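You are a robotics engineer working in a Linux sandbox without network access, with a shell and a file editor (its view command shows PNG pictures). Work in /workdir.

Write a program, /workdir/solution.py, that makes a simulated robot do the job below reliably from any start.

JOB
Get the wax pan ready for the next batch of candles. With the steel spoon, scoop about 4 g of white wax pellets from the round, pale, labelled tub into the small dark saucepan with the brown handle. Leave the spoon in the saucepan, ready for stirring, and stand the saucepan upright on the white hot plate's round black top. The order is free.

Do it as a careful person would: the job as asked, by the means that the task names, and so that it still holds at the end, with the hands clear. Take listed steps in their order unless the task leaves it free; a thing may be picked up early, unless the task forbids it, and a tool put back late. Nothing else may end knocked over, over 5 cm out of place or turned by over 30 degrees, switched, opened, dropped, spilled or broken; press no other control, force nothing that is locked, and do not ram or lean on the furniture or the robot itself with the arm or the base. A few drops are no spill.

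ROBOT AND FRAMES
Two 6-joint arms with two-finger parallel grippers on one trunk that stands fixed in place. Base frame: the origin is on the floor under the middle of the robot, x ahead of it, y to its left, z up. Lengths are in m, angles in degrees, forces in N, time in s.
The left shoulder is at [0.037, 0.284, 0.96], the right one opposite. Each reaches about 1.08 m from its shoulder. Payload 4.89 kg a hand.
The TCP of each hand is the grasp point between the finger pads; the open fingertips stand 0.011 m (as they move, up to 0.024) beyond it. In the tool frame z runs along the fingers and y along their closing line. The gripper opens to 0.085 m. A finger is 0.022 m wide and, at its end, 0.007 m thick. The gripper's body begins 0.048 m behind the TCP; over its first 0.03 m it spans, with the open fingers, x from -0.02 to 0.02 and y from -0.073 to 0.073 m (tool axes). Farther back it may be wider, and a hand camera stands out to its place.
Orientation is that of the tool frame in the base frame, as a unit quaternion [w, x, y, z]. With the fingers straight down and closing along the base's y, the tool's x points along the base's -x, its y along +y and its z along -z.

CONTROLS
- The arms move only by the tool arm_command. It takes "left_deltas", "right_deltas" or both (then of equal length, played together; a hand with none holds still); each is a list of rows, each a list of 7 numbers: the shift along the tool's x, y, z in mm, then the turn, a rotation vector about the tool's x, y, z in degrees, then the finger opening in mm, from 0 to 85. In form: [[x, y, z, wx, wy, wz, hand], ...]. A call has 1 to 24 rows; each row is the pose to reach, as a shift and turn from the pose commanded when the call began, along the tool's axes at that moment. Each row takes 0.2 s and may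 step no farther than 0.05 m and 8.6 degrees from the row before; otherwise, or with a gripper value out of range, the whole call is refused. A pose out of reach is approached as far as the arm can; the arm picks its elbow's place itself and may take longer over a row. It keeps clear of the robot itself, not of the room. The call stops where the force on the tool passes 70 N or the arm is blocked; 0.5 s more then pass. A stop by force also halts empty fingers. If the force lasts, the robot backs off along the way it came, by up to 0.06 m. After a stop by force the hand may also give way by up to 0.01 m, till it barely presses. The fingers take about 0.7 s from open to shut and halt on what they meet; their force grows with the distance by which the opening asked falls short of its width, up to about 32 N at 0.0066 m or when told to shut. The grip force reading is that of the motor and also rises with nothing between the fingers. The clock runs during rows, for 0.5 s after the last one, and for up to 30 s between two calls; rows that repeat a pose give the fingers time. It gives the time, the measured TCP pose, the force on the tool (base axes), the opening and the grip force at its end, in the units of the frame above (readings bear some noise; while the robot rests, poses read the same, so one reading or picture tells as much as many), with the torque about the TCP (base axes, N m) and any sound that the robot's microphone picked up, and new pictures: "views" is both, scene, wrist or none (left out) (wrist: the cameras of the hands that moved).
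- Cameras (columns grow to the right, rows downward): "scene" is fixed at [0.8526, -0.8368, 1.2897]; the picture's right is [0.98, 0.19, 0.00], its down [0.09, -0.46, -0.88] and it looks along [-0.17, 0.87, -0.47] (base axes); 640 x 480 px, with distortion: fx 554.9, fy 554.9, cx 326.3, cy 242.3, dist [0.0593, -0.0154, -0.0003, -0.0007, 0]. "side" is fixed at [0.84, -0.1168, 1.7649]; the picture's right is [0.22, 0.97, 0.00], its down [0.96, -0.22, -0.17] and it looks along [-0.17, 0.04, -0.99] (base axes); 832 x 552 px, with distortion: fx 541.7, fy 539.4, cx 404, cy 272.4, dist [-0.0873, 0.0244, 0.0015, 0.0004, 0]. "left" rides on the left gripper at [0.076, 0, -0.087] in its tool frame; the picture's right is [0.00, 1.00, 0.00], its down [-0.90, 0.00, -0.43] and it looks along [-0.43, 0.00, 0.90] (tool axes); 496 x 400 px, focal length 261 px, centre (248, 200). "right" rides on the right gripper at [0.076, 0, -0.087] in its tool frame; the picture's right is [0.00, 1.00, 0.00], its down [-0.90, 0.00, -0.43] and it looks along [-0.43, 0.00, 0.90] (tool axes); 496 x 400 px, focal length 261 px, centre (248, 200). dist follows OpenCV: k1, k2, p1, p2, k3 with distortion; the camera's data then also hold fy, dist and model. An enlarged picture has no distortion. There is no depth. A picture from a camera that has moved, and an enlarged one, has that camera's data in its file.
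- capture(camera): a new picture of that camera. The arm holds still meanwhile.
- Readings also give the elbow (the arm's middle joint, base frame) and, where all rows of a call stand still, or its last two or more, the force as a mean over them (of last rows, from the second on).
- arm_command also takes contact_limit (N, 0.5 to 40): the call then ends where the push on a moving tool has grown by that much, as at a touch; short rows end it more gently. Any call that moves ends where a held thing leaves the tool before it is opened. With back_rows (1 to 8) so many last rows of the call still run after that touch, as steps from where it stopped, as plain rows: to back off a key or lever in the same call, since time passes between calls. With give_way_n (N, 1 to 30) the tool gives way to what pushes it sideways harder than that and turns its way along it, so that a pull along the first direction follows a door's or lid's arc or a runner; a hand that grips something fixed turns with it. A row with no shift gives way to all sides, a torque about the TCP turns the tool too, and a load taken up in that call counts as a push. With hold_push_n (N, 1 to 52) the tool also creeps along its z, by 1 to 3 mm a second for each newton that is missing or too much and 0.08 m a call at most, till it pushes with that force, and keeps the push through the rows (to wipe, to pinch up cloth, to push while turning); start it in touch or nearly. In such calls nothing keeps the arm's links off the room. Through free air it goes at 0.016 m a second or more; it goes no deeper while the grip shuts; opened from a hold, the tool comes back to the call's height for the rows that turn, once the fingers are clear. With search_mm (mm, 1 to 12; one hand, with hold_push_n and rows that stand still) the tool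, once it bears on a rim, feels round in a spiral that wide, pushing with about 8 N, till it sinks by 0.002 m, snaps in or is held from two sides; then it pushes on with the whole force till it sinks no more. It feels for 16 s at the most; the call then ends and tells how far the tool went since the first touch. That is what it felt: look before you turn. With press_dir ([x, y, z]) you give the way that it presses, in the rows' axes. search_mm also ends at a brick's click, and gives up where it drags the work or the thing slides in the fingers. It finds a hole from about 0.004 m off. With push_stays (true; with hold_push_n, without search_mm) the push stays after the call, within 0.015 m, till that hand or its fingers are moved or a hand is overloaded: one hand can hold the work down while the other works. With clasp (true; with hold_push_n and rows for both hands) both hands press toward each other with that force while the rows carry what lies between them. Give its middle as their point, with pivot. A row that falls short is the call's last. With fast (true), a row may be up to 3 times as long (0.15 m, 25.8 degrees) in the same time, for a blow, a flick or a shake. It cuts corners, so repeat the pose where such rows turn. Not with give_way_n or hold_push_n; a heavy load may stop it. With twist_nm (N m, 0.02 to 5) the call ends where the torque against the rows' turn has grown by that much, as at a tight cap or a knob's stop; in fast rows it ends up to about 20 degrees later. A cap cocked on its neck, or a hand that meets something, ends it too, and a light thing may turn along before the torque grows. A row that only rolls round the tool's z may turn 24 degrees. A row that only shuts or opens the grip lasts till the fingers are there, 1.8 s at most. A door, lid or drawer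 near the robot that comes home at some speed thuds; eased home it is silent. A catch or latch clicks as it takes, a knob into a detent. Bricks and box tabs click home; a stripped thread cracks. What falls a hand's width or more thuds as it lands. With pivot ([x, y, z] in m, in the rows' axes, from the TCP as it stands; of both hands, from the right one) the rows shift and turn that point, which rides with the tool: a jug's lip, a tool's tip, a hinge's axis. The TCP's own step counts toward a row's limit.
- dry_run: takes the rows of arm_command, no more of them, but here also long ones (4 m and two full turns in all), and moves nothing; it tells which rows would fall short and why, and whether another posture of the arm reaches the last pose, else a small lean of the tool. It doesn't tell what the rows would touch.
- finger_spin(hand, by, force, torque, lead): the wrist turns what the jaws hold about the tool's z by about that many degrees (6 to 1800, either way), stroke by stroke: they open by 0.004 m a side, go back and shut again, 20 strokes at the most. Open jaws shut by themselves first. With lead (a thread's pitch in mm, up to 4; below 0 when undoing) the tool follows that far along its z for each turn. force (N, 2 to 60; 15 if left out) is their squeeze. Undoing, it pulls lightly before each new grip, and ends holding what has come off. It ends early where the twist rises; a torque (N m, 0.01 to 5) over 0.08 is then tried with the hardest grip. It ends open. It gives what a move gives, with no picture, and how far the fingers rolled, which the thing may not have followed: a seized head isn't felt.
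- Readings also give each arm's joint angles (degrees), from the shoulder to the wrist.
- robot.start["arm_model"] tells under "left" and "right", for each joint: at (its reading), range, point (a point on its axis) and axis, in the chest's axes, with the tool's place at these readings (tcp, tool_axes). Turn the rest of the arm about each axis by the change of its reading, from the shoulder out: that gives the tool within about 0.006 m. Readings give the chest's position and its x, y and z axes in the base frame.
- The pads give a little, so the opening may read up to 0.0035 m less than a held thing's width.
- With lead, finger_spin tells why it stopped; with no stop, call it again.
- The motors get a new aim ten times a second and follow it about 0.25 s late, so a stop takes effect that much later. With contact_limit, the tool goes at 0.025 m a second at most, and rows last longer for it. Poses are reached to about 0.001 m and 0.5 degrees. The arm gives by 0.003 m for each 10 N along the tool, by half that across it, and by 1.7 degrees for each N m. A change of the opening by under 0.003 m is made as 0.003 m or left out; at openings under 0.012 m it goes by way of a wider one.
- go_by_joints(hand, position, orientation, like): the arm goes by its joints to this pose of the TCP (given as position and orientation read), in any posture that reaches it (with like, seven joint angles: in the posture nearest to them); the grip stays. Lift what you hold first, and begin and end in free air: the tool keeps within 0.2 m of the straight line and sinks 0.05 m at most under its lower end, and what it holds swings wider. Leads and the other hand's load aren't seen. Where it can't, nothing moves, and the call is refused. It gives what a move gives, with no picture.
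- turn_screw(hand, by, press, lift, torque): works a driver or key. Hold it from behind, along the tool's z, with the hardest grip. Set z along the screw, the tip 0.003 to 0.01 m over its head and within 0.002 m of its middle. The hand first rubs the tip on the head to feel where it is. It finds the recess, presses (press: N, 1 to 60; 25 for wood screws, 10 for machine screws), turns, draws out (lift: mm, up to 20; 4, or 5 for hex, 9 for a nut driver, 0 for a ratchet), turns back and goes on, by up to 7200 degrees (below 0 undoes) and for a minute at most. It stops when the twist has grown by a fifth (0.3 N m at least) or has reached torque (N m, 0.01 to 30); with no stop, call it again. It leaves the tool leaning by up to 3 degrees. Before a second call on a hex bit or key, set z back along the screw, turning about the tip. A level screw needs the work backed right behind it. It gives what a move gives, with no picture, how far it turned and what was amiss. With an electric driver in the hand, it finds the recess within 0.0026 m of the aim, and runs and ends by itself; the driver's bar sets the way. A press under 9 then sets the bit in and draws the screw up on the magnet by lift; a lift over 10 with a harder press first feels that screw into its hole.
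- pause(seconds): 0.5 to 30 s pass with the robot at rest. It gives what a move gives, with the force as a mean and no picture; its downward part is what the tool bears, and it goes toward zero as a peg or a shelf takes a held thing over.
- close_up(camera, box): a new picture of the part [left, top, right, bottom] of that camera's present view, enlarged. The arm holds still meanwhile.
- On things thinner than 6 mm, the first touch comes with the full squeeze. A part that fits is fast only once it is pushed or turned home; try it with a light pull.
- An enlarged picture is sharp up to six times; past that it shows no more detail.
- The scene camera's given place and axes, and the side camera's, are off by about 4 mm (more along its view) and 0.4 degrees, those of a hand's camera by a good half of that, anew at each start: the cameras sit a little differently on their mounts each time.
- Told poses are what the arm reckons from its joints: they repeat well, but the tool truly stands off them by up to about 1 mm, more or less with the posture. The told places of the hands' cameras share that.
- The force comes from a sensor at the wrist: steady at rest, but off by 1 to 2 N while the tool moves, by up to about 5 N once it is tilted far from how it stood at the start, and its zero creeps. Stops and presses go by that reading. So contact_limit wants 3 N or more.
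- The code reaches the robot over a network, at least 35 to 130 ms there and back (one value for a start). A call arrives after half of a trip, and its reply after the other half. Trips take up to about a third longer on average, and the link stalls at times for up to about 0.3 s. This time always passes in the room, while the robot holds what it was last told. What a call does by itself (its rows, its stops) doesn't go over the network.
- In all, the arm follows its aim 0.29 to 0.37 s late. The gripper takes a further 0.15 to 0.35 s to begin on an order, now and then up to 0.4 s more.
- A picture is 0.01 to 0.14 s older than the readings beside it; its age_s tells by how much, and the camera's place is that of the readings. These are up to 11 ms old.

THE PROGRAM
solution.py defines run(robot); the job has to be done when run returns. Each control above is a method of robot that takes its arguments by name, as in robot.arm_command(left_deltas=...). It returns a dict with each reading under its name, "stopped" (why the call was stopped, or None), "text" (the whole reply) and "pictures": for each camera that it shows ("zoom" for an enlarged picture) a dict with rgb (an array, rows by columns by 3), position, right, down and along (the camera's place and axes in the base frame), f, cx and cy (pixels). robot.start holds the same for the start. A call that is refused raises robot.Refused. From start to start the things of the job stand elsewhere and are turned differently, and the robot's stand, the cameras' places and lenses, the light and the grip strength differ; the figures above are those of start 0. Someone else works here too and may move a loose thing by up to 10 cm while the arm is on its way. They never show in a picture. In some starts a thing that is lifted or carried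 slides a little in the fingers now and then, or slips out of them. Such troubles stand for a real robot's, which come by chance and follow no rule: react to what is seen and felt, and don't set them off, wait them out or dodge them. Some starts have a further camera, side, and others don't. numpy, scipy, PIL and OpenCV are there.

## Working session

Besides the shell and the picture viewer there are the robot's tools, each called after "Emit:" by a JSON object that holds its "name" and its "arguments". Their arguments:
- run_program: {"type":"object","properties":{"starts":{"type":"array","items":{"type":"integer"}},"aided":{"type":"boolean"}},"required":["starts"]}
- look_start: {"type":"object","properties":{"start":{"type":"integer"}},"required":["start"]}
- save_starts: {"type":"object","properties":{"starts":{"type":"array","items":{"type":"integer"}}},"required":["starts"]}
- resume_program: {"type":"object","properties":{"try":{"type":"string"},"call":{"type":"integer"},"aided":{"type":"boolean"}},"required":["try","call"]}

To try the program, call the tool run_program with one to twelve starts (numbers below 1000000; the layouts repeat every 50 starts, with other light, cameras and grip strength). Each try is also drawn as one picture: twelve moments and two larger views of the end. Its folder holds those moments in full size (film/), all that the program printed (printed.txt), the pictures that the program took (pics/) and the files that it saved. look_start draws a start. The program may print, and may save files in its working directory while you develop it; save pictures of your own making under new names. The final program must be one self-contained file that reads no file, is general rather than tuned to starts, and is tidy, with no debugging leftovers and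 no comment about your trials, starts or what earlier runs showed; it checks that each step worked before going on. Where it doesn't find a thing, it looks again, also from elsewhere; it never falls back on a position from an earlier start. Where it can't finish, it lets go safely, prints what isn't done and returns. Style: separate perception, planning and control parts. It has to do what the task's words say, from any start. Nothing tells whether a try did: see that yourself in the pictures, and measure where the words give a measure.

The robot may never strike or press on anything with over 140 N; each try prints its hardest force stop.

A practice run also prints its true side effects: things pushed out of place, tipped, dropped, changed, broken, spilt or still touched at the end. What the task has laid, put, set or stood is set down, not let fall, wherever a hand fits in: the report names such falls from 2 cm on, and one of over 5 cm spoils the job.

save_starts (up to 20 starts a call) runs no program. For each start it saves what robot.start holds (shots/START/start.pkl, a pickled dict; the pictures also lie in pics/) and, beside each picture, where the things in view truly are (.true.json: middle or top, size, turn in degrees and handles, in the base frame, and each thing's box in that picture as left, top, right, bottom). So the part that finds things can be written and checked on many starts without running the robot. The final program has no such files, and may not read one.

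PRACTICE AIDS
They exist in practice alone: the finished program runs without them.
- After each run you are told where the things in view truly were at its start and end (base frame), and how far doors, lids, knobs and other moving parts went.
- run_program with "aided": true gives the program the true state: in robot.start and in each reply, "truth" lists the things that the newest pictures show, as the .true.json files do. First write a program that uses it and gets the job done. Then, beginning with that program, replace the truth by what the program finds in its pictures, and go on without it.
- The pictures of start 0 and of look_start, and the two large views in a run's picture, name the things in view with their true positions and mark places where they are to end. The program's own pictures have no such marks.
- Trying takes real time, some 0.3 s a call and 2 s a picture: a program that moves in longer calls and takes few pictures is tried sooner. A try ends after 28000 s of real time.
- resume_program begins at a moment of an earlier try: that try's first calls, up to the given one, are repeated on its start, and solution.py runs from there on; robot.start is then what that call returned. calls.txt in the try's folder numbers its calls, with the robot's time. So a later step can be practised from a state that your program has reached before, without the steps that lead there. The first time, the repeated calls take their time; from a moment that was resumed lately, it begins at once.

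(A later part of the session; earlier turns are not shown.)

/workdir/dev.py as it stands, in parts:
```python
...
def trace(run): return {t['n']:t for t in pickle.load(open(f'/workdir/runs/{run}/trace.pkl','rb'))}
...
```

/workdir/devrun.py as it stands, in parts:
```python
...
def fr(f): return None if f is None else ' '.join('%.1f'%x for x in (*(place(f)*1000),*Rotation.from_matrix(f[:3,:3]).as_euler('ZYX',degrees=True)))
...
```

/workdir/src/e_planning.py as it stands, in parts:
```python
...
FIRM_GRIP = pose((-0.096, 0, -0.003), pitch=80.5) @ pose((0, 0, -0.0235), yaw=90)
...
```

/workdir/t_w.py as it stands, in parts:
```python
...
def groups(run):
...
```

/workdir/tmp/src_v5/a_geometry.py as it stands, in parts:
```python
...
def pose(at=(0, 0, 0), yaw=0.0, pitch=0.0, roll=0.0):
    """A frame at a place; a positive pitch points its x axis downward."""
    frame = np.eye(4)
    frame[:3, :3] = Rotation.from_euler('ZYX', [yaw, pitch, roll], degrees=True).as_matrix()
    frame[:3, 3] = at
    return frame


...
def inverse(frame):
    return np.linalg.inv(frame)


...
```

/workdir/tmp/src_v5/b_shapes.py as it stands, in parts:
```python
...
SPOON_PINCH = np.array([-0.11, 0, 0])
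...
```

```bash
cd /workdir && cat src/c_perception.py
```

```text
# =============================================================================
# Perception
# =============================================================================

MAP_STEP = 0.002
MAP = np.stack(np.meshgrid(np.arange(0.42, 1.16, MAP_STEP), np.arange(-0.6, 0.66, MAP_STEP), TABLE,
                           indexing='ij'), -1)[:, :, 0]


def ramp(value, zero, one):
    return np.clip((value - zero) / (one - zero), 0, 1)


def blur(image, sigma):
    return cv2.GaussianBlur(image, (0, 0), sigma)


class View:
    """A picture with its camera, and the colour cues that tell the things from the wooden top."""

    def __init__(self, picture, on_hand=True, offset=0.0):
        self.eye = np.array(picture['position'], float) + offset
        self.axes = np.array([picture['right'], picture['down'], picture['along']], float)
        self.focal = np.array([picture['f'], picture.get('fy', picture['f'])])
        self.centre = np.array([picture['cx'], picture['cy']]) - 0.5
        self.lens = picture.get('dist')
        self.on_hand = on_hand
        rgb = np.float32(picture['rgb']) + 8
        red, green, blue = np.moveaxis(np.log(blur(rgb, 0.7)), -1, 0)
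        self.warmth = red - blue
        self.grey = ramp(self.warmth, 0.34, 0.12)
        self.brown = ramp(red - green - 0.6 * (green - blue), 0.08, 0.22)
        self.wood = (1 - self.grey) * (1 - self.brown)
        brightness = rgb.mean(-1)
        on_wood = brightness[self.wood > 0.8]
        self.light = brightness / np.float32(np.median(on_wood) if on_wood.size > 5000 else 160)

    def project(self, points):
        """Pixels of points in the base frame, and whether the picture shows them."""
        x, y, depth = np.moveaxis((points - self.eye) @ self.axes.T, -1, 0)
        x, y = x / np.maximum(depth, 0.01), y / np.maximum(depth, 0.01)
        square = x * x + y * y
        shown = (depth > 0.01) & (square < 2) & ((y < FINGER_LINE) | (not self.on_hand))
        if self.lens is not None:
            k1, k2, p1, p2, k3 = self.lens
            gain = 1 + square * (k1 + square * (k2 + square * k3))
            x, y = (x * gain + 2 * p1 * x * y + p2 * (square + 2 * x * x),
                    y * gain + p1 * (square + 2 * y * y) + 2 * p2 * x * y)
        pixels = self.centre + self.focal * np.stack([x, y], -1)
        inside = (pixels > 1) & (pixels < np.array(self.light.shape[::-1]) - 2)
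        return pixels, shown & inside.all(-1)

    def within(self, frame):
        """The same view, for points that are given in this frame."""
        view = copy(self)
        view.eye, view.axes = (self.eye - place(frame)) @ frame[:3, :3], self.axes @ frame[:3, :3]
        return view

    def pixel_size(self, point):
        return abs((point - self.eye) @ self.axes[2]) / self.focal[0]

    def sample(self, image, points, hidden=0.0):
        """An image's values at a 2-d array of points."""
        pixels, shown = self.project(points)
        values = read_pixels(image, pixels)
        values[~shown] = hidden
        return values


def read_pixels(image, pixels):
    return cv2.remap(image, np.float32(pixels), None, cv2.INTER_LINEAR, borderMode=cv2.BORDER_REPLICATE)


# ---- Rough search over the whole table -------------------------------------

def ring_mean(view, image, height, inner, outer, hidden=0.0):
    """For each place of the map, an image's mean over a ring around it at this height."""
    span = np.arange(-round(outer / MAP_STEP), round(outer / MAP_STEP) + 1) * MAP_STEP
    radius = np.hypot(span[:, None], span)
    ring = np.float32((radius >= inner) & (radius <= outer))
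    return cv2.filter2D(view.sample(image, MAP + height * UP, hidden), -1, ring / ring.sum())


def roughness(view):
    shade = np.log(view.light)
    scale = max(1.0, 0.003 / view.pixel_size(view.eye + view.axes[2] * (view.eye[2] - TABLE)))
    return blur(np.abs(blur(shade, 0.4 * scale) - blur(shade, 1.5 * scale)), scale)


def stands_free(view):
    return ramp(ring_mean(view, view.wood, MELT_HEIGHT, 0.072, 0.082, hidden=0.5), 0, 0.5)


def plate_likeness(view):
    black = ring_mean(view, view.grey * ramp(view.light, 0.65, 0.45), PLATE_HEIGHT, 0, 0.05)
    white = ring_mean(view, view.grey * ramp(view.light, 0.7, 1.0), PLATE_HEIGHT - 0.006, 0.06, 0.066)
    return black * white, None


def tub_likeness(view):
    grains = view.grey * ramp(roughness(view), 0.015, 0.04) * ramp(blur(view.light, 2), 0.45, 0.65)
    bed = ring_mean(view, grains, BED_HEIGHT, 0, 0.036)
    mouth = ring_mean(view, view.grey * ramp(view.light, 0.35, 0.55), TUB_HEIGHT, 0, 0.052)
    return bed * ramp(mouth, 0.7, 1) * stands_free(view), None


def turned_means(cues, patches, step):
    """Best product, over all yaws, of each cue's mean on its patch (a polygon), and that yaw."""
    best, best_yaw = np.zeros(MAP.shape[:2]), np.zeros(MAP.shape[:2])
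    for yaw in range(0, 360, step):
        score = 1.0
        for cue, patch in zip(cues, patches):
            kernel = np.zeros((161, 161), np.float32)
            corners = transform(pose(yaw=yaw), patch)[:, 1::-1] / MAP_STEP + 80
            cv2.fillPoly(kernel, [np.int32(np.round(corners))], 1)
            score = score * cv2.filter2D(cue, -1, kernel / kernel.sum())
        best_yaw[score > best] = yaw
        best = np.maximum(best, score)
    return best, best_yaw


def strip(x0, x1, y0, y1):
    return np.array([(x0, y0, 0), (x1, y0, 0), (x1, y1, 0), (x0, y1, 0)])


def pan_likeness(view):
    melt = ring_mean(view, view.grey * ramp(view.light, 0.7, 1.0), MELT_HEIGHT, 0, 0.03)
    wall = ring_mean(view, ramp(view.light, 0.85, 0.6), MELT_HEIGHT, 0.042, 0.056)
    level = MAP + handle_point(0.11)[2] * UP
    brown, other = view.sample(view.brown, level, 0.5), 1 - view.sample(view.brown, level)
    patches = [strip(0.075, 0.145, *across) for across in ((-0.005, 0.005), (0.016, 0.024), (-0.024, -0.016))]
    handle, yaws = turned_means([brown, other, other], patches, 6)
    return ramp(melt, 0.3, 0.8) * ramp(wall, 0, 0.2) * ramp(handle, 0.15, 0.65) * stands_free(view), yaws


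def spoon_likeness(view):
    level = MAP + place(SPOON_LIE)
    steel, wood = view.sample(view.grey, level), view.sample(view.wood, level, hidden=0.5)
    patches = [spoon_outline(-0.025) * 0.9, strip(-0.125, -0.025, -0.003, 0.003),
               strip(-0.12, -0.03, 0.012, 0.018), strip(-0.12, -0.03, -0.018, -0.012)]
    return turned_means([steel, steel, wood, wood], patches, 3)


LIKENESS = {'tub': tub_likeness, 'pan': pan_likeness, 'plate': plate_likeness, 'spoon': spoon_likeness}


def candidates(name, view):
    """The few likeliest poses of a thing in a view, best first."""
    score, yaws = LIKENESS[name](view)
    score = blur(score, 1)
    for _ in range(3):
        peak = np.unravel_index(score.argmax(), score.shape)
        if score[peak] < 0.4:
            return
        spot = pose(MAP[peak], 0 if yaws is None else yaws[peak])
        yield score[peak], spot @ SPOON_LIE if name == 'spoon' else spot
        score[length(MAP - MAP[peak]) < 0.02] = 0


def table_outline(views):
    """A convex outline of the part of the table top that the views show."""
    wood = np.max([view.sample(view.wood, MAP) for view in views], 0) > 0.7
    patches, _ = ndimage.label(ndimage.binary_opening(wood, iterations=3))
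    largest = np.bincount(patches[patches > 0], minlength=1).argmax()
    return cv2.convexHull(np.float32(MAP[patches == largest][:, :2]))


# ---- Exact fit of an outline to the edges in pictures ----------------------

FREEDOM = {'tub': (24, 24, 0, 0, 0, 0), 'pan': (18, 18, 0, 0, 0, 0), 'plate': (18, 18, 0, 0, 0, 0),
           'spoon': (12, 12, 0.5, 4, 0, 15)}
LEAST_AGREEMENT = {'tub': 0.3, 'pan': 0.45, 'plate': 0.45, 'spoon': 0.45}


def nudged(frame, change):
    """The frame after a small shift (mm) and yaw, pitch and roll about its own place."""
    level = pose(place(frame), yaw_of(frame))
    return level @ pose(change[:3] / 1000, *change[3:]) @ inverse(level) @ frame


def edge_profiles(view, image, points, reach):
    """Edge strength across an outline at each of its points, out to reach (pixels) either way."""
    pixels, shown = view.project(points)
    along = unit(np.roll(pixels, -1, 0) - np.roll(pixels, 1, 0))
    across = along[:, ::-1] * (-1, 1)
    offsets = np.arange(-np.ceil(reach), np.ceil(reach) + 0.1, 0.5)
    lines = pixels[:, None] + offsets[:, None] * across[:, None]
    profile = np.mean([read_pixels(image, lines + k * along[:, None]) for k in (-1.5, 0, 1.5)], 0)
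    return across, offsets, 2 * length(np.gradient(profile, axis=1)) * shown[:, None]


def edge_image(view):
    return blur(np.dstack([np.log(view.light), 1.5 * view.warmth]), 0.7)


def edge_agreement(view, outlines, softness=0.0007):
    """How well each outline lies on edges of its own direction: 0 by chance, 1 at best."""
    sigma = max(0.6, softness / view.pixel_size(outlines[:, 0].mean(0)))
    dy, dx = np.gradient(blur(edge_image(view), sigma) * np.float32(sigma), axis=(0, 1))
    flow = np.dstack([dot(dx, dx) - dot(dy, dy), 2 * dot(dx, dy)])
    flow /= (dot(dx, dx) + dot(dy, dy) + 0.04 ** 2)[..., None]
    pixels, shown = view.project(outlines)
    tx, ty = np.moveaxis(np.roll(pixels, -1, 1) - np.roll(pixels, 1, 1), -1, 0)
    straight, slanted = np.moveaxis(read_pixels(flow, pixels), -1, 0)
    match = shown * (straight * (ty * ty - tx * tx) - slanted * 2 * tx * ty) / (tx * tx + ty * ty + 1e-9)
    return match.sum(1) / np.maximum(shown.sum(1), 0.55 * shown.shape[1])


def best_shift(views, points, reach):
    """The shift, up to reach (mm, per axis), with which an outline agrees best with the views."""
    shifts = np.array(list(product(*[np.linspace(-r, r, 2 * int(r / 1.5) + 1) / 1000 for r in reach])))
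    return shifts[sum(edge_agreement(view, points + shifts[:, None]) for view in views).argmax()]


def nearest_edges(view, image, points, tolerance):
    """For each outline point: the way across it, how far the nearest clear edge is, and if there is one."""
    across, offsets, strength = edge_profiles(view, image, points, 2.5 * tolerance)
    before, here, after = strength[:, :-2], strength[:, 1:-1], strength[:, 2:]
    peaks = (here >= before) & (here > after) & (here > 0.03)
    merit = peaks * np.sqrt(here) * np.exp(-0.5 * (offsets[1:-1] / (1.5 * tolerance)) ** 2)
    pick = np.arange(len(points)), merit.argmax(1)
    curve = np.minimum(before[pick] - 2 * here[pick] + after[pick], -1e-6)
    between = np.clip(0.25 * (before[pick] - after[pick]) / curve, -0.25, 0.25)
    return across, offsets[1:-1][pick[1]] + between, merit[pick] > 0


def fit_outline(views, outline, guess, freedom):
    """Fit a pose to the views' edges. Returns it and how well its outline agrees with them.

    freedom tells how far the guess may be off: x, y, z (mm), yaw, pitch, roll.
    """
    freedom = np.array(freedom, float)
    frame = shifted(guess, best_shift(views, transform(guess, outline), freedom[:3]))
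    images = [edge_image(view) for view in views]
    total = np.zeros(6)
    for tolerance_mm in (2.5, 2, 1.5, 1.2, 1, 0.7, 0.5, 0.4, 0.4):
        points = transform(frame, outline)
        moved = [transform(nudged(frame, 0.01 * step), outline) for step in np.diag(freedom)]
        normal, pull = np.eye(6), -total
        for view, image in zip(views, images):
            tolerance = max(1.2, tolerance_mm / 1000 / view.pixel_size(points.mean(0)))
            across, miss, found = nearest_edges(view, image, points, tolerance)
            pixels = view.project(points)[0]
            slope = np.stack([dot(view.project(m)[0] - pixels, across) for m in moved], -1) / 0.01 / tolerance
            weight = found / (1 + (miss / tolerance) ** 2) ** 2
            normal = normal + slope.T @ (slope * weight[:, None])
            pull = pull + slope.T @ (weight * miss / tolerance)
        step = np.linalg.solve(normal, pull)
        frame, total = nudged(frame, step * freedom), total + step
    return frame, np.mean([edge_agreement(view, transform(frame[None], outline)) for view in views])


def mount_offset(picture, gap):
    """How far a hand's camera sits from its told place (tool axes), going by its view of the open fingers."""
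    in_tool = dict(picture, position=place(CAMERA), right=CAMERA_AXES[0], down=CAMERA_AXES[1], along=CAMERA_AXES[2])
    pads, agreement = fit_outline([View(in_tool, on_hand=False)], pad_outline(gap), pose(), (8, 8, 12, 0, 0, 0))
    return -place(pads) if agreement > 0.5 else np.zeros(3)


def turned_to_handle(view, pan):
    """The pan's pose with x along its brown handle, or None where that doesn't show."""
    yaws = np.arange(0, 360.0)
    spokes = np.array([handle_point(radius) for radius in np.linspace(0.075, 0.145, 15)])
    points = place(pan) + heading(yaws)[:, None] * spokes[:, :1] + spokes[:, 2:] * UP
    brown = ndimage.uniform_filter1d(view.sample(view.brown, points).mean(1), 7, mode='wrap')
    if brown.max() < 0.2:
        return None
    near = (np.abs(wrap(yaws - brown.argmax())) < 12) * np.maximum(brown - brown.max() / 3, 0)
    return pose(place(pan), bearing(near @ heading(yaws)))


def fit_standing(name, view, guess):
    """The exact pose of a thing that stands about at the guess, and its agreement; (None, 0) if it doesn't."""
    if name == 'plate':
        guess = pose(place(guess), bearing(place(guess) - view.eye))
    frame, agreement = fit_outline([view], OUTLINES[name], guess, FREEDOM[name])
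    if agreement < LEAST_AGREEMENT[name]:
        return None, 0.0
    return pose((*frame[:2, 3], guess[2, 3]), yaw_of(frame), pitch_of(guess), roll_of(guess)), agreement


def track(name, view, guess):
    return fit_standing(name, view, guess)[0]


def find(name, views, plate=None):
    """The pose of a thing on the table, or on the hot plate if that is given, from its best view; else None."""
    best, best_merit = None, 0.0
    for height in (0,) if plate is None else (0, PLATE_HEIGHT):
        for view in (view.within(pose(height * UP)) for view in views):
            for likeness, guess in candidates(name, view):
                if plate is not None and (apart(guess, plate) < 0.09) != (height > 0):
                    continue
                frame, agreement = fit_standing(name, view, guess)
                if name == 'pan' and frame is not None:
                    frame = turned_to_handle(view, frame)
                if frame is not None and likeness * agreement > best_merit:
                    best, best_merit = raised(frame, height), likeness * agreement
    return best


# ---- The spoon in any attitude ---------------------------------------------
# A state is a row of six: the place of the spoon's middle, yaw, pitch and roll.

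def spoon_frames(states):
    frames = np.tile(np.eye(4), (len(states), 1, 1))
    frames[:, :3, :3] = Rotation.from_euler('ZYX', states[:, 3:], degrees=True).as_matrix()
    frames[:, :3, 3] = states[:, :3]
    return frames @ inverse(SPOON_MIDDLE)


def fallen_states(spot, dice, count=150000):
    """Random states near a spot: lying on the table, leaning on something or lying across it."""
    pitch = dice.uniform(-30, 50, count) * (dice.random(count) < 0.85)
    lift = dice.uniform(0, 0.07, count) * dice.random(count) ** 2
    height = TABLE + 0.008 + 0.085 * np.abs(np.sin(np.radians(pitch))) + lift
    return np.c_[spot[:2] + dice.uniform(-0.11, 0.11, (count, 2)), height, dice.uniform(0, 360, count), pitch, 0 * lift]


def leaning_states(vessel, radius, height, count=60000):
    """Random states with the bowl down in a vessel and the handle on its rim."""
    ranges = (0, -35, 20, -0.015), (360, 35, 50, 0.035)
    side, skew, pitch, inward = np.random.default_rng(0).uniform(*ranges, (count, 4)).T
    along = Rotation.from_euler('ZY', np.c_[side + skew, pitch], degrees=True).apply((1, 0, 0))
    middle = height * UP - radius * heading(side) + inward[:, None] * along
    tip = middle + apart(SPOON_MIDDLE, SPOON_TIP) * along
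    rests = (length(tip[:, :2]) < radius) & (tip[:, 2] > 0) & (tip[:, 2] < height - 0.04)
    return np.c_[place(vessel) + middle, side + skew, pitch, 0 * pitch][rests]


def spoon_scores(views, frames, outline, softness):
    """How well this part of the spoon's outline lies on edges, and its spine on steel grey, in each pose."""
    spine = SPOON_SPINE[SPOON_SPINE[:, 0] < outline[:, 0].max()]
    outlines, spines = transform(frames, outline), transform(frames, spine)
    return np.mean([edge_agreement(view, outlines, softness) * view.sample(view.grey, spines).mean(1)
                    for view in views], 0)


def best_states(views, states, softness, count, outline=OUTLINES['spoon']):
    batches = np.array_split(states, 1 + len(states) // 10000)
    scores = [spoon_scores(views, spoon_frames(batch), outline[::4], softness) for batch in batches]
    return states[np.argsort(-np.concatenate(scores))[:count]]


def fit_spoon(views, guess, anywhere=False):
    """The spoon's full pose, on either face, and its agreement: near the guess, or anywhere around it."""
    dice, middle, fits = np.random.default_rng(0), place(guess @ SPOON_MIDDLE), []
    seeds = np.array([[*middle, yaw_of(guess), pitch_of(guess), 0]])
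    if anywhere:
        seeds = best_states(views, fallen_states(middle, dice), 0.003, 600)
    for face in (0, 180):
        states = seeds + (0, 0, 0, 0, 0, face)
        for softness in (0.003, 0.003, 0.002, 0.0014, 0.001, 0.0007):
            brood = dice.choice(states, 2000 + 10 * len(seeds))
            brood += softness * dice.normal(size=brood.shape) * (1.7, 1.7, 3, 1200, 2000, 4000)
            brood[:, 5] = np.clip(brood[:, 5], face - 35, face + 35)
            states = best_states(views, np.concatenate([states, brood]), softness, len(brood) // 40)
        fits.append(fit_outline(views, OUTLINES['spoon'], spoon_frames(states)[0], (3, 3, 6, 2, 4, 10)))
    spoon, agreement = max(fits, key=lambda fit: fit[1])
    hover = transform(spoon, SPOON_SPINE)[:, 2].min() - TABLE - 0.0015
    return raised(spoon, -hover * (hover < 0.008)), agreement


def leaning_spoon(views, name, vessel):
    """The pose of the spoon if it leans in this tub or pan, whose contents may hide its bowl; else None."""
    guesses = spoon_frames(best_states(views, leaning_states(vessel, *RIMS[name]), 0.0015, 10, SPOON_HANDLE))
    fits = np.array([fit_outline(views, SPOON_HANDLE, guess, (2, 2, 1, 2, 1, 10))[0] for guess in guesses])
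    scores = spoon_scores(views, fits, SPOON_HANDLE, 0.0007)
    return fits[scores.argmax()] if scores.max() > 0.47 else None


def spoon_pose(views, guess, things):
    """The spoon's full pose: about as guessed, leaning in the tub or the pan, or fallen nearby; else None."""
    spoon, agreement = fit_spoon(views, guess)
    if agreement > 0.65:
        return spoon
    for name in RIMS:
        spoon = leaning_spoon(views, name, things[name])
        if spoon is not None:
            return spoon
    spoon, agreement = fit_spoon(views, guess, anywhere=True)
    return spoon if agreement > 0.42 else None


# ---- The load on the spoon -------------------------------------------------

HEAP_STEP = 0.0004
HEAP = np.stack(np.meshgrid(np.arange(-0.027, 0.032, HEAP_STEP), np.arange(-0.026, 0.026, HEAP_STEP), 0,
                            indexing='ij'), -1)[:, :, 0]
OUTWARD = length(HEAP[..., :2] / (BOWL_LENGTH / 2, BOWL_WIDTH / 2))  # 1 on the bowl's rim
HEAP[..., 2] = -BOWL_DEPTH * np.maximum(1 - OUTWARD ** 2, 0)
GRAMS_PER_ML = 0.59


class Bowl:
    """The held spoon's bowl, seen closely from several sides."""

    def __init__(self, views, guess):
        self.views = views
        guesses = [guess @ swung(np.eye(4), SPOON_PINCH, yaw) for yaw in (0, -9, 9)]
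        fits = [fit_outline(views, spoon_outline(-0.07), frame, (8, 18, 12, 5, 5, 5)) for frame in guesses]
        self.frame, self.agreement = max(fits, key=lambda fit: fit[1])
        self.frames = [fit_outline([view], spoon_outline(-0.04), self.frame, (1.5, 1.5, 0, 0, 0, 0))[0]
                       for view in views]
        self.shades = [blur(np.log(view.light), 0.8) for view in views]

    def sample(self, images, depth):
        """Each view's image on the surface that lies this high above the bowl."""
        surface = HEAP + np.multiply.outer(depth, UP)
        return np.array([view.sample(image, transform(frame, surface))
                         for view, frame, image in zip(self.views, self.frames, images)])

    def depth_map(self):
        """For each place of the bowl, the height above it at which the views match best."""
        depths = np.arange(0, 0.024, 0.0005)
        details = [shade - blur(shade, 5) for shade in self.shades]
        layers = [self.sample(details, depth) for depth in depths]
        costs = [blur(layer.var(0), 3) / (blur(np.mean(layer ** 2, 0), 3) + 1e-5) for layer in layers]
        return ndimage.median_filter(depths[np.argmin(costs, 0)], 7)

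    def pellets(self, empty, depth):
        """Where the bowl looks white and unlike the empty one."""
        now, before = self.sample(self.shades, depth), empty.sample(empty.shades, depth)
        change = np.maximum(now - ndimage.maximum_filter(before, (1, 5, 5)),
                            ndimage.minimum_filter(before, (1, 5, 5)) - now)
        white = self.sample([view.grey for view in self.views], depth)
        return blur(np.mean(white * ramp(change, 0.05, 0.2), 0), 3) > 0.4

    def grams(self, empty):
        depth = self.depth_map()
        solid = self.pellets(empty, depth) * ramp(OUTWARD, 1.25, 1)
        return GRAMS_PER_ML * 1e6 * HEAP_STEP ** 2 * np.sum(depth * solid)
```

```bash
cd /workdir && cat build.sh devrun.py exp1.py drops.py smk.sh; cat t_w3.py
```

```text
cd /workdir; cat src/[a-g]_*.py devrun.py "$@" > solution.py; python smoke.py 2 3

# ---- development wrapper
import pickle, traceback, time
T0=time.time(); CAP=9000
DEBUG=[]; TRACE=[]; LOG=[]; PICS=[]; TRUE={}
def log(*a): LOG.append(' '.join(str(np.round(x,4).tolist()) if isinstance(x,(np.ndarray,float)) else str(x) for x in a))
def true_frames(t):
    out={}
    if 'wax pan' in t:
        a=t['wax pan']; c=np.array(a['centre'])-0.0575*heading(a['yaw']); out['pan']=pose([c[0],c[1],c[2]-0.033],a['yaw'])
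    if 'wax pellet tub' in t: out['tub']=pose([*t['wax pellet tub']['centre'][:2],TABLE])
    if 'hot plate ring' in t: out['plate']=pose([*t['hot plate ring']['top'][:2],TABLE])
    if 'steel spoon' in t:
        a=t['steel spoon']; c=np.array(a['centre'])-0.060*heading(a['yaw']); out['spoon']=pose([c[0],c[1],TABLE],a['yaw']+180)@SPOON_LIE
    return out
class Spy:
    def __init__(s,robot):
        s.r=robot; s.start=dict(robot.start); s.start['pictures']={**{c:dict(rgb=np.zeros((400,496,3),np.uint8),f=260.7,cx=248,cy=200) for c in ('left','right')},**robot.start['pictures']}; s.Refused=robot.Refused; s.n=0; s.clock=0; s.note(robot.start)
    def note(s,rep):
        now={t['name']:t for t in rep.get('truth',[]) if t['name'] in ('wax pan','wax pellet tub','hot plate ring','steel spoon')}
        TRUE.update(now)
        for c,p in rep.get('pictures',{}).items():
            q=dict(p); q['rgb']=cv2.imencode('.png',p['rgb'])[1]; PICS.append(dict(call=s.n,cam=c,pic=q,truth=dict(TRUE)))
    def __getattr__(s,name):
        def call(**kw):
            if time.time()-T0>CAP: raise KeyError('real-time cap')
            rep=getattr(s.r,name)(**kw); s.n+=1; s.note(rep); s.last=rep; TRACE.append(dict(n=s.n,name=name,hand=[k[:-7] for k in kw if k.endswith('_deltas')],**{k:v for k,v in rep.items() if k.startswith(('left_','right_','clock','stopped','sound'))})); s.clock=rep.get('clock',s.clock)
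            extra=[l for l in rep['text'].split('\n') if l and not l.startswith(('left_','right_','chest','clock','pictures','picture','truth','saved')) and 'joints allow' not in l and 'as much as was asked' not in l]
            if name=='arm_command' and extra: log('   [%d t=%s]'%(s.n,rep.get('clock')),' | '.join(extra)[:260])
            return rep
        return call
def fr(f): return None if f is None else ' '.join('%.1f'%x for x in (*(place(f)*1000),*Rotation.from_matrix(f[:3,:3]).as_euler('ZYX',degrees=True)))
def hook(owner,name,after=None,before=None):
    get=(lambda:globals()[name]) if owner is None else (lambda:getattr(owner,name))
    old=get()
    def new(*a,**k):
        if before: before(*a,**k)
        r=old(*a,**k)
        if after: after(r,*a,**k)
        return r
    globals().__setitem__(name,new) if owner is None else setattr(owner,name,new)
hook(None,'fit_outline',lambda r,*a:DEBUG.append(r[1]))
hook(None,'track',lambda r,n,v,g,*a:log('  track',n,'agree %.2f'%DEBUG[-1],None if r is None else ((place(r)-place(g))*1000).round(1),'true',None if r is None or n not in true_frames(TRUE) else ((place(r)-place(true_frames(TRUE)[n]))*1000).round(1)))
hook(None,'find',lambda r,n,v,*a:log('  find',n,fr(r),'best agree %.2f'%max(DEBUG+[0]),'true',fr(true_frames(TRUE).get(n))),lambda *a:DEBUG.clear())
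for m in [m for m in vars(Job) if not m.startswith('_') and m not in ('go','stand_back','sight','undone','hover','tip_spoon','weigh','pinch','pan_in_hand','searches','look_from','look_down_on','leave','free_hands','make_room','work','stage_pan','dose','take_spoon')]:
    hook(Job,m,None,lambda j,*a,m=m,**k:log('[%d t=%d r=%d]'%(SPY.n,SPY.clock,time.time()-T0),m,*[x for x in a if isinstance(x,(float,str))]))
hook(Bowl,'grams',lambda r,b,e:log('  [%d] WEIGH %.2f agree %.2f'%(SPY.n,r,b.agreement),fr(b.frame)))
hook(Job,'pinch',lambda r,j,arm,*a:log('  gap',arm.gap))
hook(Arm,'feel',lambda r,arm,goal,*a:log('  feel',r,((place(arm.pose)-place(goal))*1000).round(1)))
hook(Job,'scoop',lambda r,j,*a:log('  yaw',j.strokes[-1]))
hook(None,'fit_spoon',lambda r,*a,**k:log('  SPOON',fr(r[0]),'agree %.2f'%r[1],a[2:],'steel spoon' in TRUE and (((transform(r[0],np.array([[-0.060,0,-0.003]]))[0]-TRUE['steel spoon']['centre'])*1000).round().tolist(),TRUE['steel spoon'].get('tilt'))))
hook(None,'spoon_scores',lambda r,*a:DEBUG.append(r.max()))
hook(None,'leaning_spoon',lambda r,v,n,*a:log('  LEAN',n,fr(r),'%.2f'%DEBUG[-1]))
hook(Job,'pan_in_hand',lambda r,j,h:log('  inhand',fr(CARRYING_GRIP@inverse(r)),'%.2f'%DEBUG[-1]))
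hook(None,'shedding_pitch',lambda r,*a:log('  pitch',r))
hook(Setback,'__init__',lambda r,s,*a:log('SETBACK',*a[:2])); hook(Stuck,'__init__',lambda r,s,*a:log('STUCK',*a,[(f.name,f.lineno) for f in traceback.extract_stack()[5:-2] if f.name!='new']))
main=run
def run(robot):
    spy=Spy(robot); globals()['SPY']=spy
    try: main(spy)
    except Exception: log(traceback.format_exc()); print('CRASH',traceback.format_exc()[-200:])
    finally:
        open('log.txt','w').write('\n'.join(LOG)+'\n'); pickle.dump(PICS,open('pics.pkl','wb')); pickle.dump(TRACE,open('trace.pkl','wb'))

class Old:
    def inspection(self):
        """Where to hold the spoon over bare table, and three poses of the left hand that look into its bowl."""
        solids, tub = self.solids('spoon'), place(self.things['tub'])

        def cost(spot):
            behind = np.array([[spot[0], spot[1] - 0.06, 0.055, 0], [spot[0], spot[1] - 0.13, 0.03, 0]])
            bare = min(plan_gap(behind, solids), *(self.on_table(disc) - disc[2] for disc in behind), 0.015)
            return length(spot - tub) - 6 * bare

        spots = [np.array([x, y, TABLE + 0.12]) for x, y in product(
            np.arange(0.54, 0.86, 0.02), np.arange(-0.3, 0.2, 0.02))]
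        for spot in sorted(spots, key=cost):
            spoon = pose(spot, 90, CARRYING_PITCH)
            hand = spoon @ self.spoon_hold
            eyes = self.clear('right', [hand], 0.01, margin=0.012) and self.inspecting_poses(spot, hand)
            if eyes:
                return spoon, eyes
        return None

    def inspecting_poses(self, spot, other):
        reach = self.reach['left']
        middles = camera_poses(spot + (0, 0.085, 0.18), spot, [(0, -0.33), (0.3, -0.33), (-0.3, -0.33)])
        options = [(abs(reach.roll(middle)), [shifted(middle, (x, 0, 0)) for x in (-0.035, 0, 0.035)])
                   for middle in middles]
        return first(row for row in cheapest(options) if self.clear('left', row, WIDE_OPEN, other=other))


Planner.inspection=Old.inspection; Planner.inspecting_poses=Old.inspecting_poses
OLD={}
def old_weigh(j):
    spoon,eyes=OLD.setdefault('st',None) or j.plan.inspection(); OLD['st']=spoon,eyes
    j.left.straight(shifted(j.left.pose,(0,0.08,0.06)),0.04)
    j.go(j.right,spoon@j.plan.spoon_hold); views=[]
    for eye in eyes:
        j.go(j.left,eye); views.append(j.left.close_up(place(spoon@pose((-0.012,0,0))),0.12))
    b=Bowl(views,j.right.pose@inverse(j.plan.spoon_hold)); log('  OLD'); b.grams(OLD.setdefault('e',b))
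    j.left.straight(shifted(j.left.pose,(0,0.08,0.06)),0.04)
def dose(j):
    j.facing=j.facing or j.plan.scoop_yaw(); j.stand_back(j.left)
    j.weigh(); old_weigh(j)
    for k,d in enumerate((0,0,-25,0,10)):
        j.scoop(j.facing+d); j.weigh()
        if k in(0,2): old_weigh(j); j.hover('tub',j.facing)
        if k<3: log('  pitch',45+k); j.shed(45+k); j.weigh()
        if k==1: old_weigh(j)
    print('ok'); raise SystemExit
Job.dose=dose
m2=main
def main(r):
    try: m2(r)
    except SystemExit: pass

# dev only: let go on purpose to exercise the recovery
SCEN={(900,-194):'tubmid',(835,-109):'pour',(829,-201):'plate0',(866,-174):'pourback',(899,-67):'plate4',(866,-12):'station',(901,-230):'hover',(827,-215):'belief'}
STATE={}
def scen():
    t={t['name']:t for t in SPY.r.start['truth']}['steel spoon']['centre']; return None if STATE.get('done') else SCEN.get((round(t[0]*1000),round(t[1]*1000)))
def letgo(arm):
    STATE['done']=1; name=arm.holding; near=place(arm.pose@pose((0,0,0.06))); log('DEVDROP',name)
    arm.grip(0.07 if name=='spoon' else 0.04); arm.send([arm.pose]*3); raise Setback(name,'was let go on purpose',near)
old_follow=Arm.follow
def follow(arm,path,**o):
    who=[f.name for f in traceback.extract_stack()]; s=scen(); key=(s,who[-2]); STATE[key]=n=STATE.get(key,0)+1
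    if s=='tubmid' and who[-2]=='scoop' and n==2: old_follow(arm,path[:-11]); letgo(arm)
    if s=='hover' and who[-2]=='scoop': letgo(arm)
    if s=='pour' and who[-2]=='serve' and n==2: letgo(arm)
    if s=='pourback' and who[-2]=='serve' and n==2: old_follow(arm,path[:10]); letgo(arm)
    if s=='station' and 'weigh' in who and arm.side=='right': old_follow(arm,path); letgo(arm)
    if s in('plate0','plate4') and who[-3]=='carry_pan' and arm.holding and length(place(path[-1]@inverse(CARRYING_GRIP)-true_frames(TRUE)['plate'])[:2])<0.02:
        old_follow(arm,path if s=='plate0' else path[:-2]); letgo(arm)
    return old_follow(arm,path,**o)
Arm.follow=follow
def mislead(name,by):
    def f(j,*a):
        if scen()=='belief' and not STATE.get(by): STATE[by]=1; j.things[name]=shifted(j.things[name],by)
    return f
hook(Job,'scoop',None,mislead('tub',(0.06,-0.03,0))); hook(Job,'serve',None,mislead('pan',(0.03,-0.06,0))); hook(Job,'take_spoon',None,mislead('spoon',(-0.07,0,0)))
cd /workdir; for a in 0 10 20 30; do OMP_NUM_THREADS=1 python smoke.py $a $((a+10)) > tmp/smk$a.txt 2>&1 & done; wait; cat tmp/smk0.txt tmp/smk[123]0.txt | grep -v "^    \|Done, with"; cat tmp/smk*0.txt | grep -c "Done, with"
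exec(open('t_w2.py').read().split('D=[]')[0])
D=[]
for s in (1,2,9,34,35):
    G=groups(f'033_start{s}'); E={}; o=[]; T=trace(f'033_start{s}')
    g=G[2]; print(s,'settle',[((np.array(p['position'])-place(tpose(T[g['n']-5+2*i],'left')@CAMERA))*1000).round(1).tolist() for i,p in enumerate(g['pics'])],[p.get('age_s') for p in g['pics']])
    for g in G:
        k=g['old']
        if k not in E:
            f=g['frame']; V=[v.within(f) for v in g['views']]
            per=[fit_outline([v],spoon_outline(-0.04),pose(),(1.5,1.5,0,0,0,0))[0] for v in V]
            E[k]=(inverse(g['hand'])@f,mk(V,per),per); continue
        if not(k or (G.index(g)+1<len(G) and G[[x['n'] for x in G].index(g['n'])+1]['old'])) if False else False: continue
        h,e,per=E[k]; V=[v.within(g['hand']@h) for v in g['views']]; R=[]
        PV=pose(SPOON_PINCH)
        f,a=max([fit_outline(V,REAR-SPOON_PINCH,pose(SPOON_PINCH,y),(6,6,0.3,4,3,3)) for y in (0,-6,6)],key=lambda x:x[1]); f=f@inverse(PV)
        b=mk(V,[fit_outline([v],REAR,f,(1.5,1.5,0,0,0,0))[0] for v in V]); R.append(gr(b,e))
        # bare rim only
        d=b.depth_map(); bare=[]
        for v,fr_,sh,ve,fe,se in zip(V,b.frames,b.shades,e.views,e.frames,e.shades):
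            ring=np.array([FULL*(k_,k_,1) for k_ in (0.94,1.06)])
            ch=np.abs(v.sample(sh,transform(fr_,ring))-ve.sample(se,transform(fe,ring))).max(0)
            bare.append(ch<0.3)
        bare=np.all(bare,0)|(FULL[:,0]<-0.015); O=FULL[bare]
        f2=fit_outline(V,O,f,(1,1,1.4,1,2,2))[0]
        R.append(gr(mk(V,[fit_outline([v],O[O[:,0]>-0.04],f2,(1.4,1.4,0,0,0,0))[0] for v in V]),e))
        f3=fit_outline(V,FULL,f,(1,1,1.4,1,2,2))[0]
        R.append(gr(mk(V,[fit_outline([v],spoon_outline(-0.04),f3,(1.4,1.4,0,0,0,0))[0] for v in V]),e))
        o.append('%s%.1f/%.1f/%.1f(%.1f,%d)'%('o' if k else '',*R,pitch_of(f),(O[:,0]>0).sum()))
        if k: D.append(np.subtract(R,last))
        last=R
    print(s,*o)
D=np.array(D); print(D.mean(0),D.std(0),np.median(abs(D-np.median(D,0)),0))
```

```bash
cd /workdir && cat t_w.py; echo ------; cat t_w2.py; echo -----; cat dev.py; echo ----; cat smoke.py; echo ---; cat mock.py; echo ---; cat t2.py; cat ed.py; nproc
```

```text
from dev import *
import re
def groups(run):
    P=[p for p in pics(run)]; M=CAMERA_AXES@mount_offset([p['pic'] for p in P if p['cam']=='left'][0],0.0852); T=trace(run)
    m=mount_offset([p['pic'] for p in P if p['cam']=='left'][0],0.0852)
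    Z=[p for p in P if p['cam']=='zoom']; out=[]; old=False
    for l in open(f'runs/{run}/log.txt'):
        if 'OLD' in l: old=True
        if 'WEIGH' in l:
            w=l.split(); n=int(w[0][1:-1]); zs=[z for z in Z if z['call']<=n][-3:]
            out.append(dict(n=n,old=old,pics=[z['pic'] for z in zs],views=[View(z['pic'],offset=tpose(T[z['call']-1],'left')[:3,:3]@m) for z in zs],frame=unfr(' '.join(w[5:11])),hand=tpose(T[n-1],'right'))); old=False
    return out
if __name__=='__main__':
    rows=[]
    for run,k in (('033_start9',2),('033_start9',6),('033_start35',2)):
        G=groups(run); E={g['old']:Bowl(g['views'],g['frame']) for g in G[:2]}; row=[]
        for g in G[k:k+2]:
            b=Bowl(g['views'],g['frame']); d=b.depth_map(); m=b.pellets(E[g['old']],d)
            print(run,g['n'],g['old'],'%.2f'%b.grams(E[g['old']]),fr(inverse(g['hand']@inverse(FIRM_GRIP))@b.frame),'| empty',fr(inverse(G[g['old']]['hand']@inverse(FIRM_GRIP))@E[g['old']].frame),'area %.0f'%(m.sum()*.16))
            tex=b.sample([p['rgb'][...,::-1].copy() for p in g['pics']],d).mean(0).astype(np.uint8)
            dm=cv2.applyColorMap(np.uint8(d/0.024*255),cv2.COLORMAP_TURBO); dm[~m]//=3
            row+=[tex,dm]
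        rows.append(np.hstack(row))
    cv2.imwrite('tmp/v.png',cv2.resize(np.vstack(rows),None,fx=2,fy=2))
------
from t_w import *
FULL=spoon_outline(-0.07); REAR=FULL[FULL[:,0]<-0.012]
def mk(views,frames):
    b=Bowl.__new__(Bowl); b.views=views; b.frames=frames; b.shades=[blur(np.log(v.light),0.8) for v in views]; return b
def gr(b,e):
    d=b.depth_map(); m=b.pellets(e,d); m=cv2.morphologyEx(np.uint8(m&(OUTWARD<1.25)),cv2.MORPH_CLOSE,cv2.getStructuringElement(cv2.MORPH_ELLIPSE,(25,25)))
    return 0.59e6*HEAP_STEP**2*np.sum(d*m*ramp(OUTWARD,1.25,1))
D=[]
for s in (1,2,9,34,35):
    G=groups(f'033_start{s}'); E={}; o=[]
    for g in G:
        k=g['old']
        if k not in E:
            f=g['frame']; V=[v.within(f) for v in g['views']]
            per=[fit_outline([v],spoon_outline(-0.04),pose(),(1.5,1.5,0,0,0,0))[0] for v in V]
            rear=[fit_outline([v],REAR,pose(),(1.5,1.5,0,0,0,0))[0] for v in V]
            E[k]=(inverse(g['hand'])@f,mk(V,per),per,rear); continue
        h,e,per,rear=E[k]; V=[v.within(g['hand']@h) for v in g['views']]
        f,a=max([fit_outline(V,REAR,swung(pose(),SPOON_PINCH,y),(6,8,0,4,0,0)) for y in (0,-6,6)],key=lambda x:x[1])
        r=[fit_outline([v],REAR,f,(1.5,1.5,0,0,0,0))[0] for v in V]
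        dz=((r[2][1,3]-r[0][1,3])-(rear[2][1,3]-rear[0][1,3]))*200/70*1000
        A=gr(mk(V,[p@f for p in per]),e); B=gr(mk(V,[x@inverse(q)@p for x,q,p in zip(r,rear,per)]),e)
        o.append('%s%.2f/%.2f(%.1f a%.1f)'%('o' if k else '',A,B,dz,a))
        if k: D.append((A-last[0],B-last[1]))
        last=A,B
    print(s,*o)
D=np.array(D); print(D.mean(0),D.std(0),np.median(abs(D-np.median(D,0)),0))
-----
import glob,pickle,time,sys
DEBUG=[]
for f in sorted(glob.glob('/workdir/src/[a-z]_*.py')): exec(compile(open(f).read(),f,'exec'))
from truth import load
def true_frames(t):
    out={}
    if 'wax pan' in t:
        a=t['wax pan']; c=np.array(a['centre'])-0.0575*heading(a['yaw']); out['pan']=pose([c[0],c[1],c[2]-0.033],a['yaw'])
    if 'wax pellet tub' in t: out['tub']=pose([*t['wax pellet tub']['centre'][:2],TABLE])
    if 'hot plate ring' in t: out['plate']=pose([*t['hot plate ring']['top'][:2],TABLE])
    if 'steel spoon' in t:
        a=t['steel spoon']; c=np.array(a['centre'])-0.060*heading(a['yaw']); out['spoon']=pose([c[0],c[1],TABLE],a['yaw']+180)@SPOON_LIE
    return out
def pics(run):
    out=pickle.load(open(f'/workdir/runs/{run}/pics.pkl','rb'))
    for p in out: p['pic']['rgb']=cv2.imdecode(p['pic']['rgb'],1)
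    return out
def draw(pic,v,pts,col=(0,0,255),im=None,k=2):
    if im is None: im=cv2.resize(pic['rgb'][...,::-1],None,fx=k,fy=k,interpolation=cv2.INTER_CUBIC)
    for u in v.project(pts)[0]: cv2.circle(im,tuple(np.int32(((u+0.5)*k-0.5)*8)),10,col,-1,cv2.LINE_AA,3)
    return im
def trace(run): return {t['n']:t for t in pickle.load(open(f'/workdir/runs/{run}/trace.pkl','rb'))}
def tpose(t,s):
    f=pose(t[s+'_position']); f[:3,:3]=Rotation.from_quat(np.roll(t[s+'_orientation'],-1)).as_matrix(); return f
def cal_pics(run):
    P=pics(run); M={s:CAMERA_AXES@mount_offset([p['pic'] for p in P if p['cam']==s][0],0.0852) for s in OTHER}
    for p in P:
        if p['cam'] in M: q=p['pic']; q['position']=np.array(q['position'])+M[p['cam']]@np.array([q['right'],q['down'],q['along']])
    return P
def fr(f): return None if f is None else ' '.join('%.1f'%x for x in (*(place(f)*1000),*Rotation.from_matrix(f[:3,:3]).as_euler('ZYX',degrees=True)))
def unfr(s): v=list(map(float,s.split())); return pose(np.array(v[:3])/1000,*v[3:])
----
import mock,dev,random,os,sys,time
from t_plan import fake_table
ROLL=int(sys.argv[3]) if len(sys.argv)>3 else -13
J0=float(os.environ.get('JIT',0)); SEED=int(os.environ.get('SEED',0))
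code=open('/workdir/solution.py').read(); head,sep,tail=code.partition('# ---- development wrapper')
for s in range(int(sys.argv[1]),int(sys.argv[2])):
    os.chdir('/workdir'); random.seed(s+100*SEED); m=mock.Mock(s); T=dev.true_frames(m.t); T['spoon']=T['spoon']@dev.pose(roll=-13.5); T={k:dev.swung(dev.shifted(f,(random.gauss(0,J0),random.gauss(0,J0),0)),dev.place(f),random.gauss(0,J0*300)) for k,f in T.items()}; state=dict(load=0); ev=[]; g={}; exec(compile(head,'/workdir/solution.py','exec'),g)
    g.update(leaning_spoon=lambda v,n,p:p,find=lambda n,v,p=None:T[n] if len(v)>1 else None,table_outline=lambda v:fake_table(m.t),turned_to_handle=lambda v,p:p,fit_outline=lambda v,o,g,f:(g@dev.pose(roll=ROLL*(f[5]==15)),1.0),fit_spoon=lambda v,g,a=0:(g,1),View=lambda *a,**k:type('V',(),dict(eye=dev.UP)))
    class B:
        def __init__(s,v,g,*a): s.frame=g; s.agreement=1
        def grams(s,e): return state['load']
    g['Bowl']=B; J=g['Job']
    def wrap(name,f):
        old=getattr(J,name)
        def new(j,*a): f(*a); ev.append(name[:2]); old(j,*a)
        setattr(J,name,new)
    exec(compile('\n'*head.count('\n')+sep+tail,'/workdir/solution.py','exec'),g); os.chdir('/workdir/tmp')
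    wrap('scoop',lambda *a:state.update(load=4*random.uniform(0.7,1.4))); wrap('shed',lambda w:state.update(load=state['load']*random.uniform(0.8,1))); wrap('serve',lambda:state.update(load=0))
    print(s,end=' '); g['run'](m); print('    ',round(m.clock),m.calls,' '.join(ev))
---
from dev import *
class Mock:
    """Kinematic stand-in: checks row limits and reach, returns the start pictures."""
    class Refused(Exception): pass
    def __init__(s,n):
        s.start,s.t=load(n); s.start['truth']=list(s.t.values()); s.clock=0; s.calls=0
        s.P={k:Arm(s,k,{}).pose for k in OTHER}; s.gap={k:0.085 for k in OTHER}; s.reach={k:Reach(s.start,k) for k in OTHER}
    def rep(s,stopped=None):
        r=dict(stopped=stopped,text='',pictures={},clock=s.clock)
        for k in OTHER:
            r[k+'_position']=place(s.P[k]).tolist(); r[k+'_orientation']=np.roll(Rotation.from_matrix(s.P[k][:3,:3]).as_quat(),1).tolist(); r[k+'_opening']=s.gap[k]
        return r
    def arm_command(s,**kw):
        s.calls+=1
        for k in OTHER:
            rows=kw.get(k+'_deltas')
            if not rows: continue
            assert 1<=len(rows)<=24; F=[s.P[k]]
            for r in rows:
                D=pose(np.array(r[:3])/1000); D[:3,:3]=Rotation.from_rotvec(r[3:6],degrees=True).as_matrix(); F.append(s.P[k]@D)
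                assert apart(F[-1],F[-2])<=0.05 and length(turn_between(F[-1],F[-2]))<=8.6 and 0<=r[6]<=85
            assert s.reach[k].slack(s.reach[k].solve(np.array(F))[0])>-6,('reach',k,s.reach[k].solve(np.array(F))[0].round())
            s.P[k]=F[-1]; s.gap[k]=rows[-1][6]/1000 if rows[-1][6] else min(s.gap[k],0.002 if k=='right' and F[-1][2,2]>-0.75 else 0.015); s.clock+=0.2*len(rows)+0.6
        return s.rep('touch' if 'contact_limit' in kw and kw['contact_limit']==4 else None)
    def capture(s,camera): return dict(text='',pictures={camera:s.start['pictures'][camera]})
    def close_up(s,camera,box): return dict(text='',pictures={'zoom':s.start['pictures'][camera]})
---
from t_plan import *
for s in range(40):
    d,t=load(s); T=true_frames(t); T['spoon']=T['spoon']@pose(roll=-13.5); P=Planner(d,T); P.table=fake_table(t)
    lane=P.spoon_lane()
    if not P.pan_fits(T['pan'],False,0.012,lane): T['pan']=P.pan_slide(False,None,lane)[2][-1]
    del T['spoon']; o=''
    for y in range(-30,151,10):
        right=np.array([P.over(T['tub'],y),*np.concatenate(P.scoop(y))]); left=[*P.inspecting(y),*P.steadying(y)]
        o+='r' if not P.clear('right',right,0.01,'tub') else 'j' if not P.clear('left',left,PAN_OPENING,'tub','pan','plate') else 'o' if not P.clear('left',left,PAN_OPENING,'tub') else 'x' if not P.clear('left',left,PAN_OPENING,'tub',other=right[::3]) else '.'
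    y=P.scoop_yaw()
    print(s,o,y,y and [int(1000*ball_gap(P.balls('right',P.shedding(y,p),0.01).reshape(-1,4),P.balls('left',np.array(P.inspecting(y)),PAN_OPENING).reshape(-1,4))) for p in (55,80)],'%.2f %.2f'%tuple(place(T['tub'])[:2]),end=' | ' if s%2==0 else '\n')
def edit(f,pairs):
    s=open(f).read()
    for a,b in pairs:
        if isinstance(a,tuple):
            i=s.index(a[0]); j=s.index(a[1],i); s=s[:i]+b+s[j:]
        else:
            assert a in s,a; s=s.replace(a,b)
    open(f,'w').write(s)
2
```

```bash
cd /workdir && cat gaps.py; python gaps.py 033 2>&1 | cut -c1-400 | head -20; cat > t.py <<'E'
from t_w import *
for s in (34,1,9):
    run=f'033_start{s}'; G=groups(run); T=trace(run)
    for g in G:
        if not g['old']: print(s,g['n'],'gap %.1f'%(T[g['n']-1]['right_opening']*1000),fr(inverse(g['hand']@inverse(FIRM_GRIP)@pose(SPOON_PINCH))@g['frame']@pose(SPOON_PINCH)))
E
python t.py
```

```text
from dev import *
import re
for d in sorted(sum([glob.glob(f'runs/{r}_start*') for r in sys.argv[1:]],[])):
    try: T=pickle.load(open(d+'/trace.pkl','rb'))
    except Exception: continue
    steps=[(int(m.group(1)),m.group(2)) for m in re.finditer(r'^\[(\d+) t=\d+ r=\d+\] (\w+)',open(d+'/log.txt').read(),re.M)]
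    o=[];last=None;F=None
    for t in T:
        if 'right_opening' not in t: continue
        g=round(t['right_opening']*1000,1)
        if g<4 and (last is None or abs(g-last)>0.15):
            st=[s for s in steps if s[0]<t['n']][-1]
            o.append('%.1f'%g+('' if last is None or last>4 else '@%s+%d'%(st[1][:5],t['n']-st[0]))); F=F or t['right_finger_force']
        if last is None or abs(g-last)>0.15: last=g
    print(d[5:].replace('_start',':'),'F%.0f'%(F or 0),*o,end=' | ')
033:1 F32 2.5 | 033:2 F29 2.3 | 033:34 F36 2.4 2.0@scoop+5 1.2@scoop+18 0.8@scoop+6 0.0@scoop+15 | 033:35 F28 2.3 | 033:9 F24 2.6 | 
34 59 gap 2.4 3.3 -2.1 -1.0 0.1 0.2 0.6
34 84 gap 2.4 2.0 -1.6 -3.0 0.2 -0.0 -0.8
34 105 gap 2.4 -0.2 -5.6 -0.4 1.9 0.2 -0.1
34 121 gap 2.4 -0.3 -5.8 -0.8 2.0 0.4 -0.1
34 131 gap 2.4 -0.7 -6.1 -2.4 2.0 0.2 0.2
34 156 gap 2.0 -2.1 -12.4 -5.6 5.4 -1.5 6.9
34 177 gap 1.2 -0.9 -17.4 -2.8 8.2 2.2 5.7
1 57 gap 2.5 3.1 -0.5 0.4 -0.3 0.2 -0.2
1 82 gap 2.5 2.7 -0.2 -1.1 -0.4 -0.4 0.4
1 103 gap 2.5 2.5 -1.3 -1.9 0.2 -0.9 -2.2
1 119 gap 2.5 2.4 -1.1 -0.8 0.2 -0.2 -2.8
1 129 gap 2.5 2.8 -1.0 -0.3 -0.0 -0.1 -2.1
1 154 gap 2.5 3.1 -0.5 0.8 -0.2 0.0 0.1
1 175 gap 2.5 1.1 -3.9 0.0 2.0 0.5 1.1
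1 191 gap 2.5 1.2 -4.7 -0.0 2.2 0.5 -2.0
1 207 gap 2.5 1.1 -4.3 -0.6 2.3 0.2 -1.6
9 56 gap 2.6 3.1 -1.6 -1.5 -0.3 -0.4 -0.3
9 81 gap 2.6 2.7 -2.1 -2.6 -0.2 -0.6 -1.5
9 102 gap 2.6 2.9 -1.3 -2.9 -0.4 -0.8 -0.8
9 118 gap 2.6 3.0 -2.2 -1.3 -0.1 -0.2 -1.5
9 128 gap 2.6 3.4 -2.3 0.2 -0.1 0.1 -1.4
9 153 gap 2.6 2.5 -2.0 -1.4 -0.3 0.2 -0.6
9 174 gap 2.6 2.8 -1.8 -2.1 -0.1 -0.3 -0.2
9 190 gap 2.6 2.8 -2.1 -1.3 -0.2 0.0 -1.5
9 206 gap 2.6 2.7 -1.6 -1.7 -0.3 -0.2 -0.8
```

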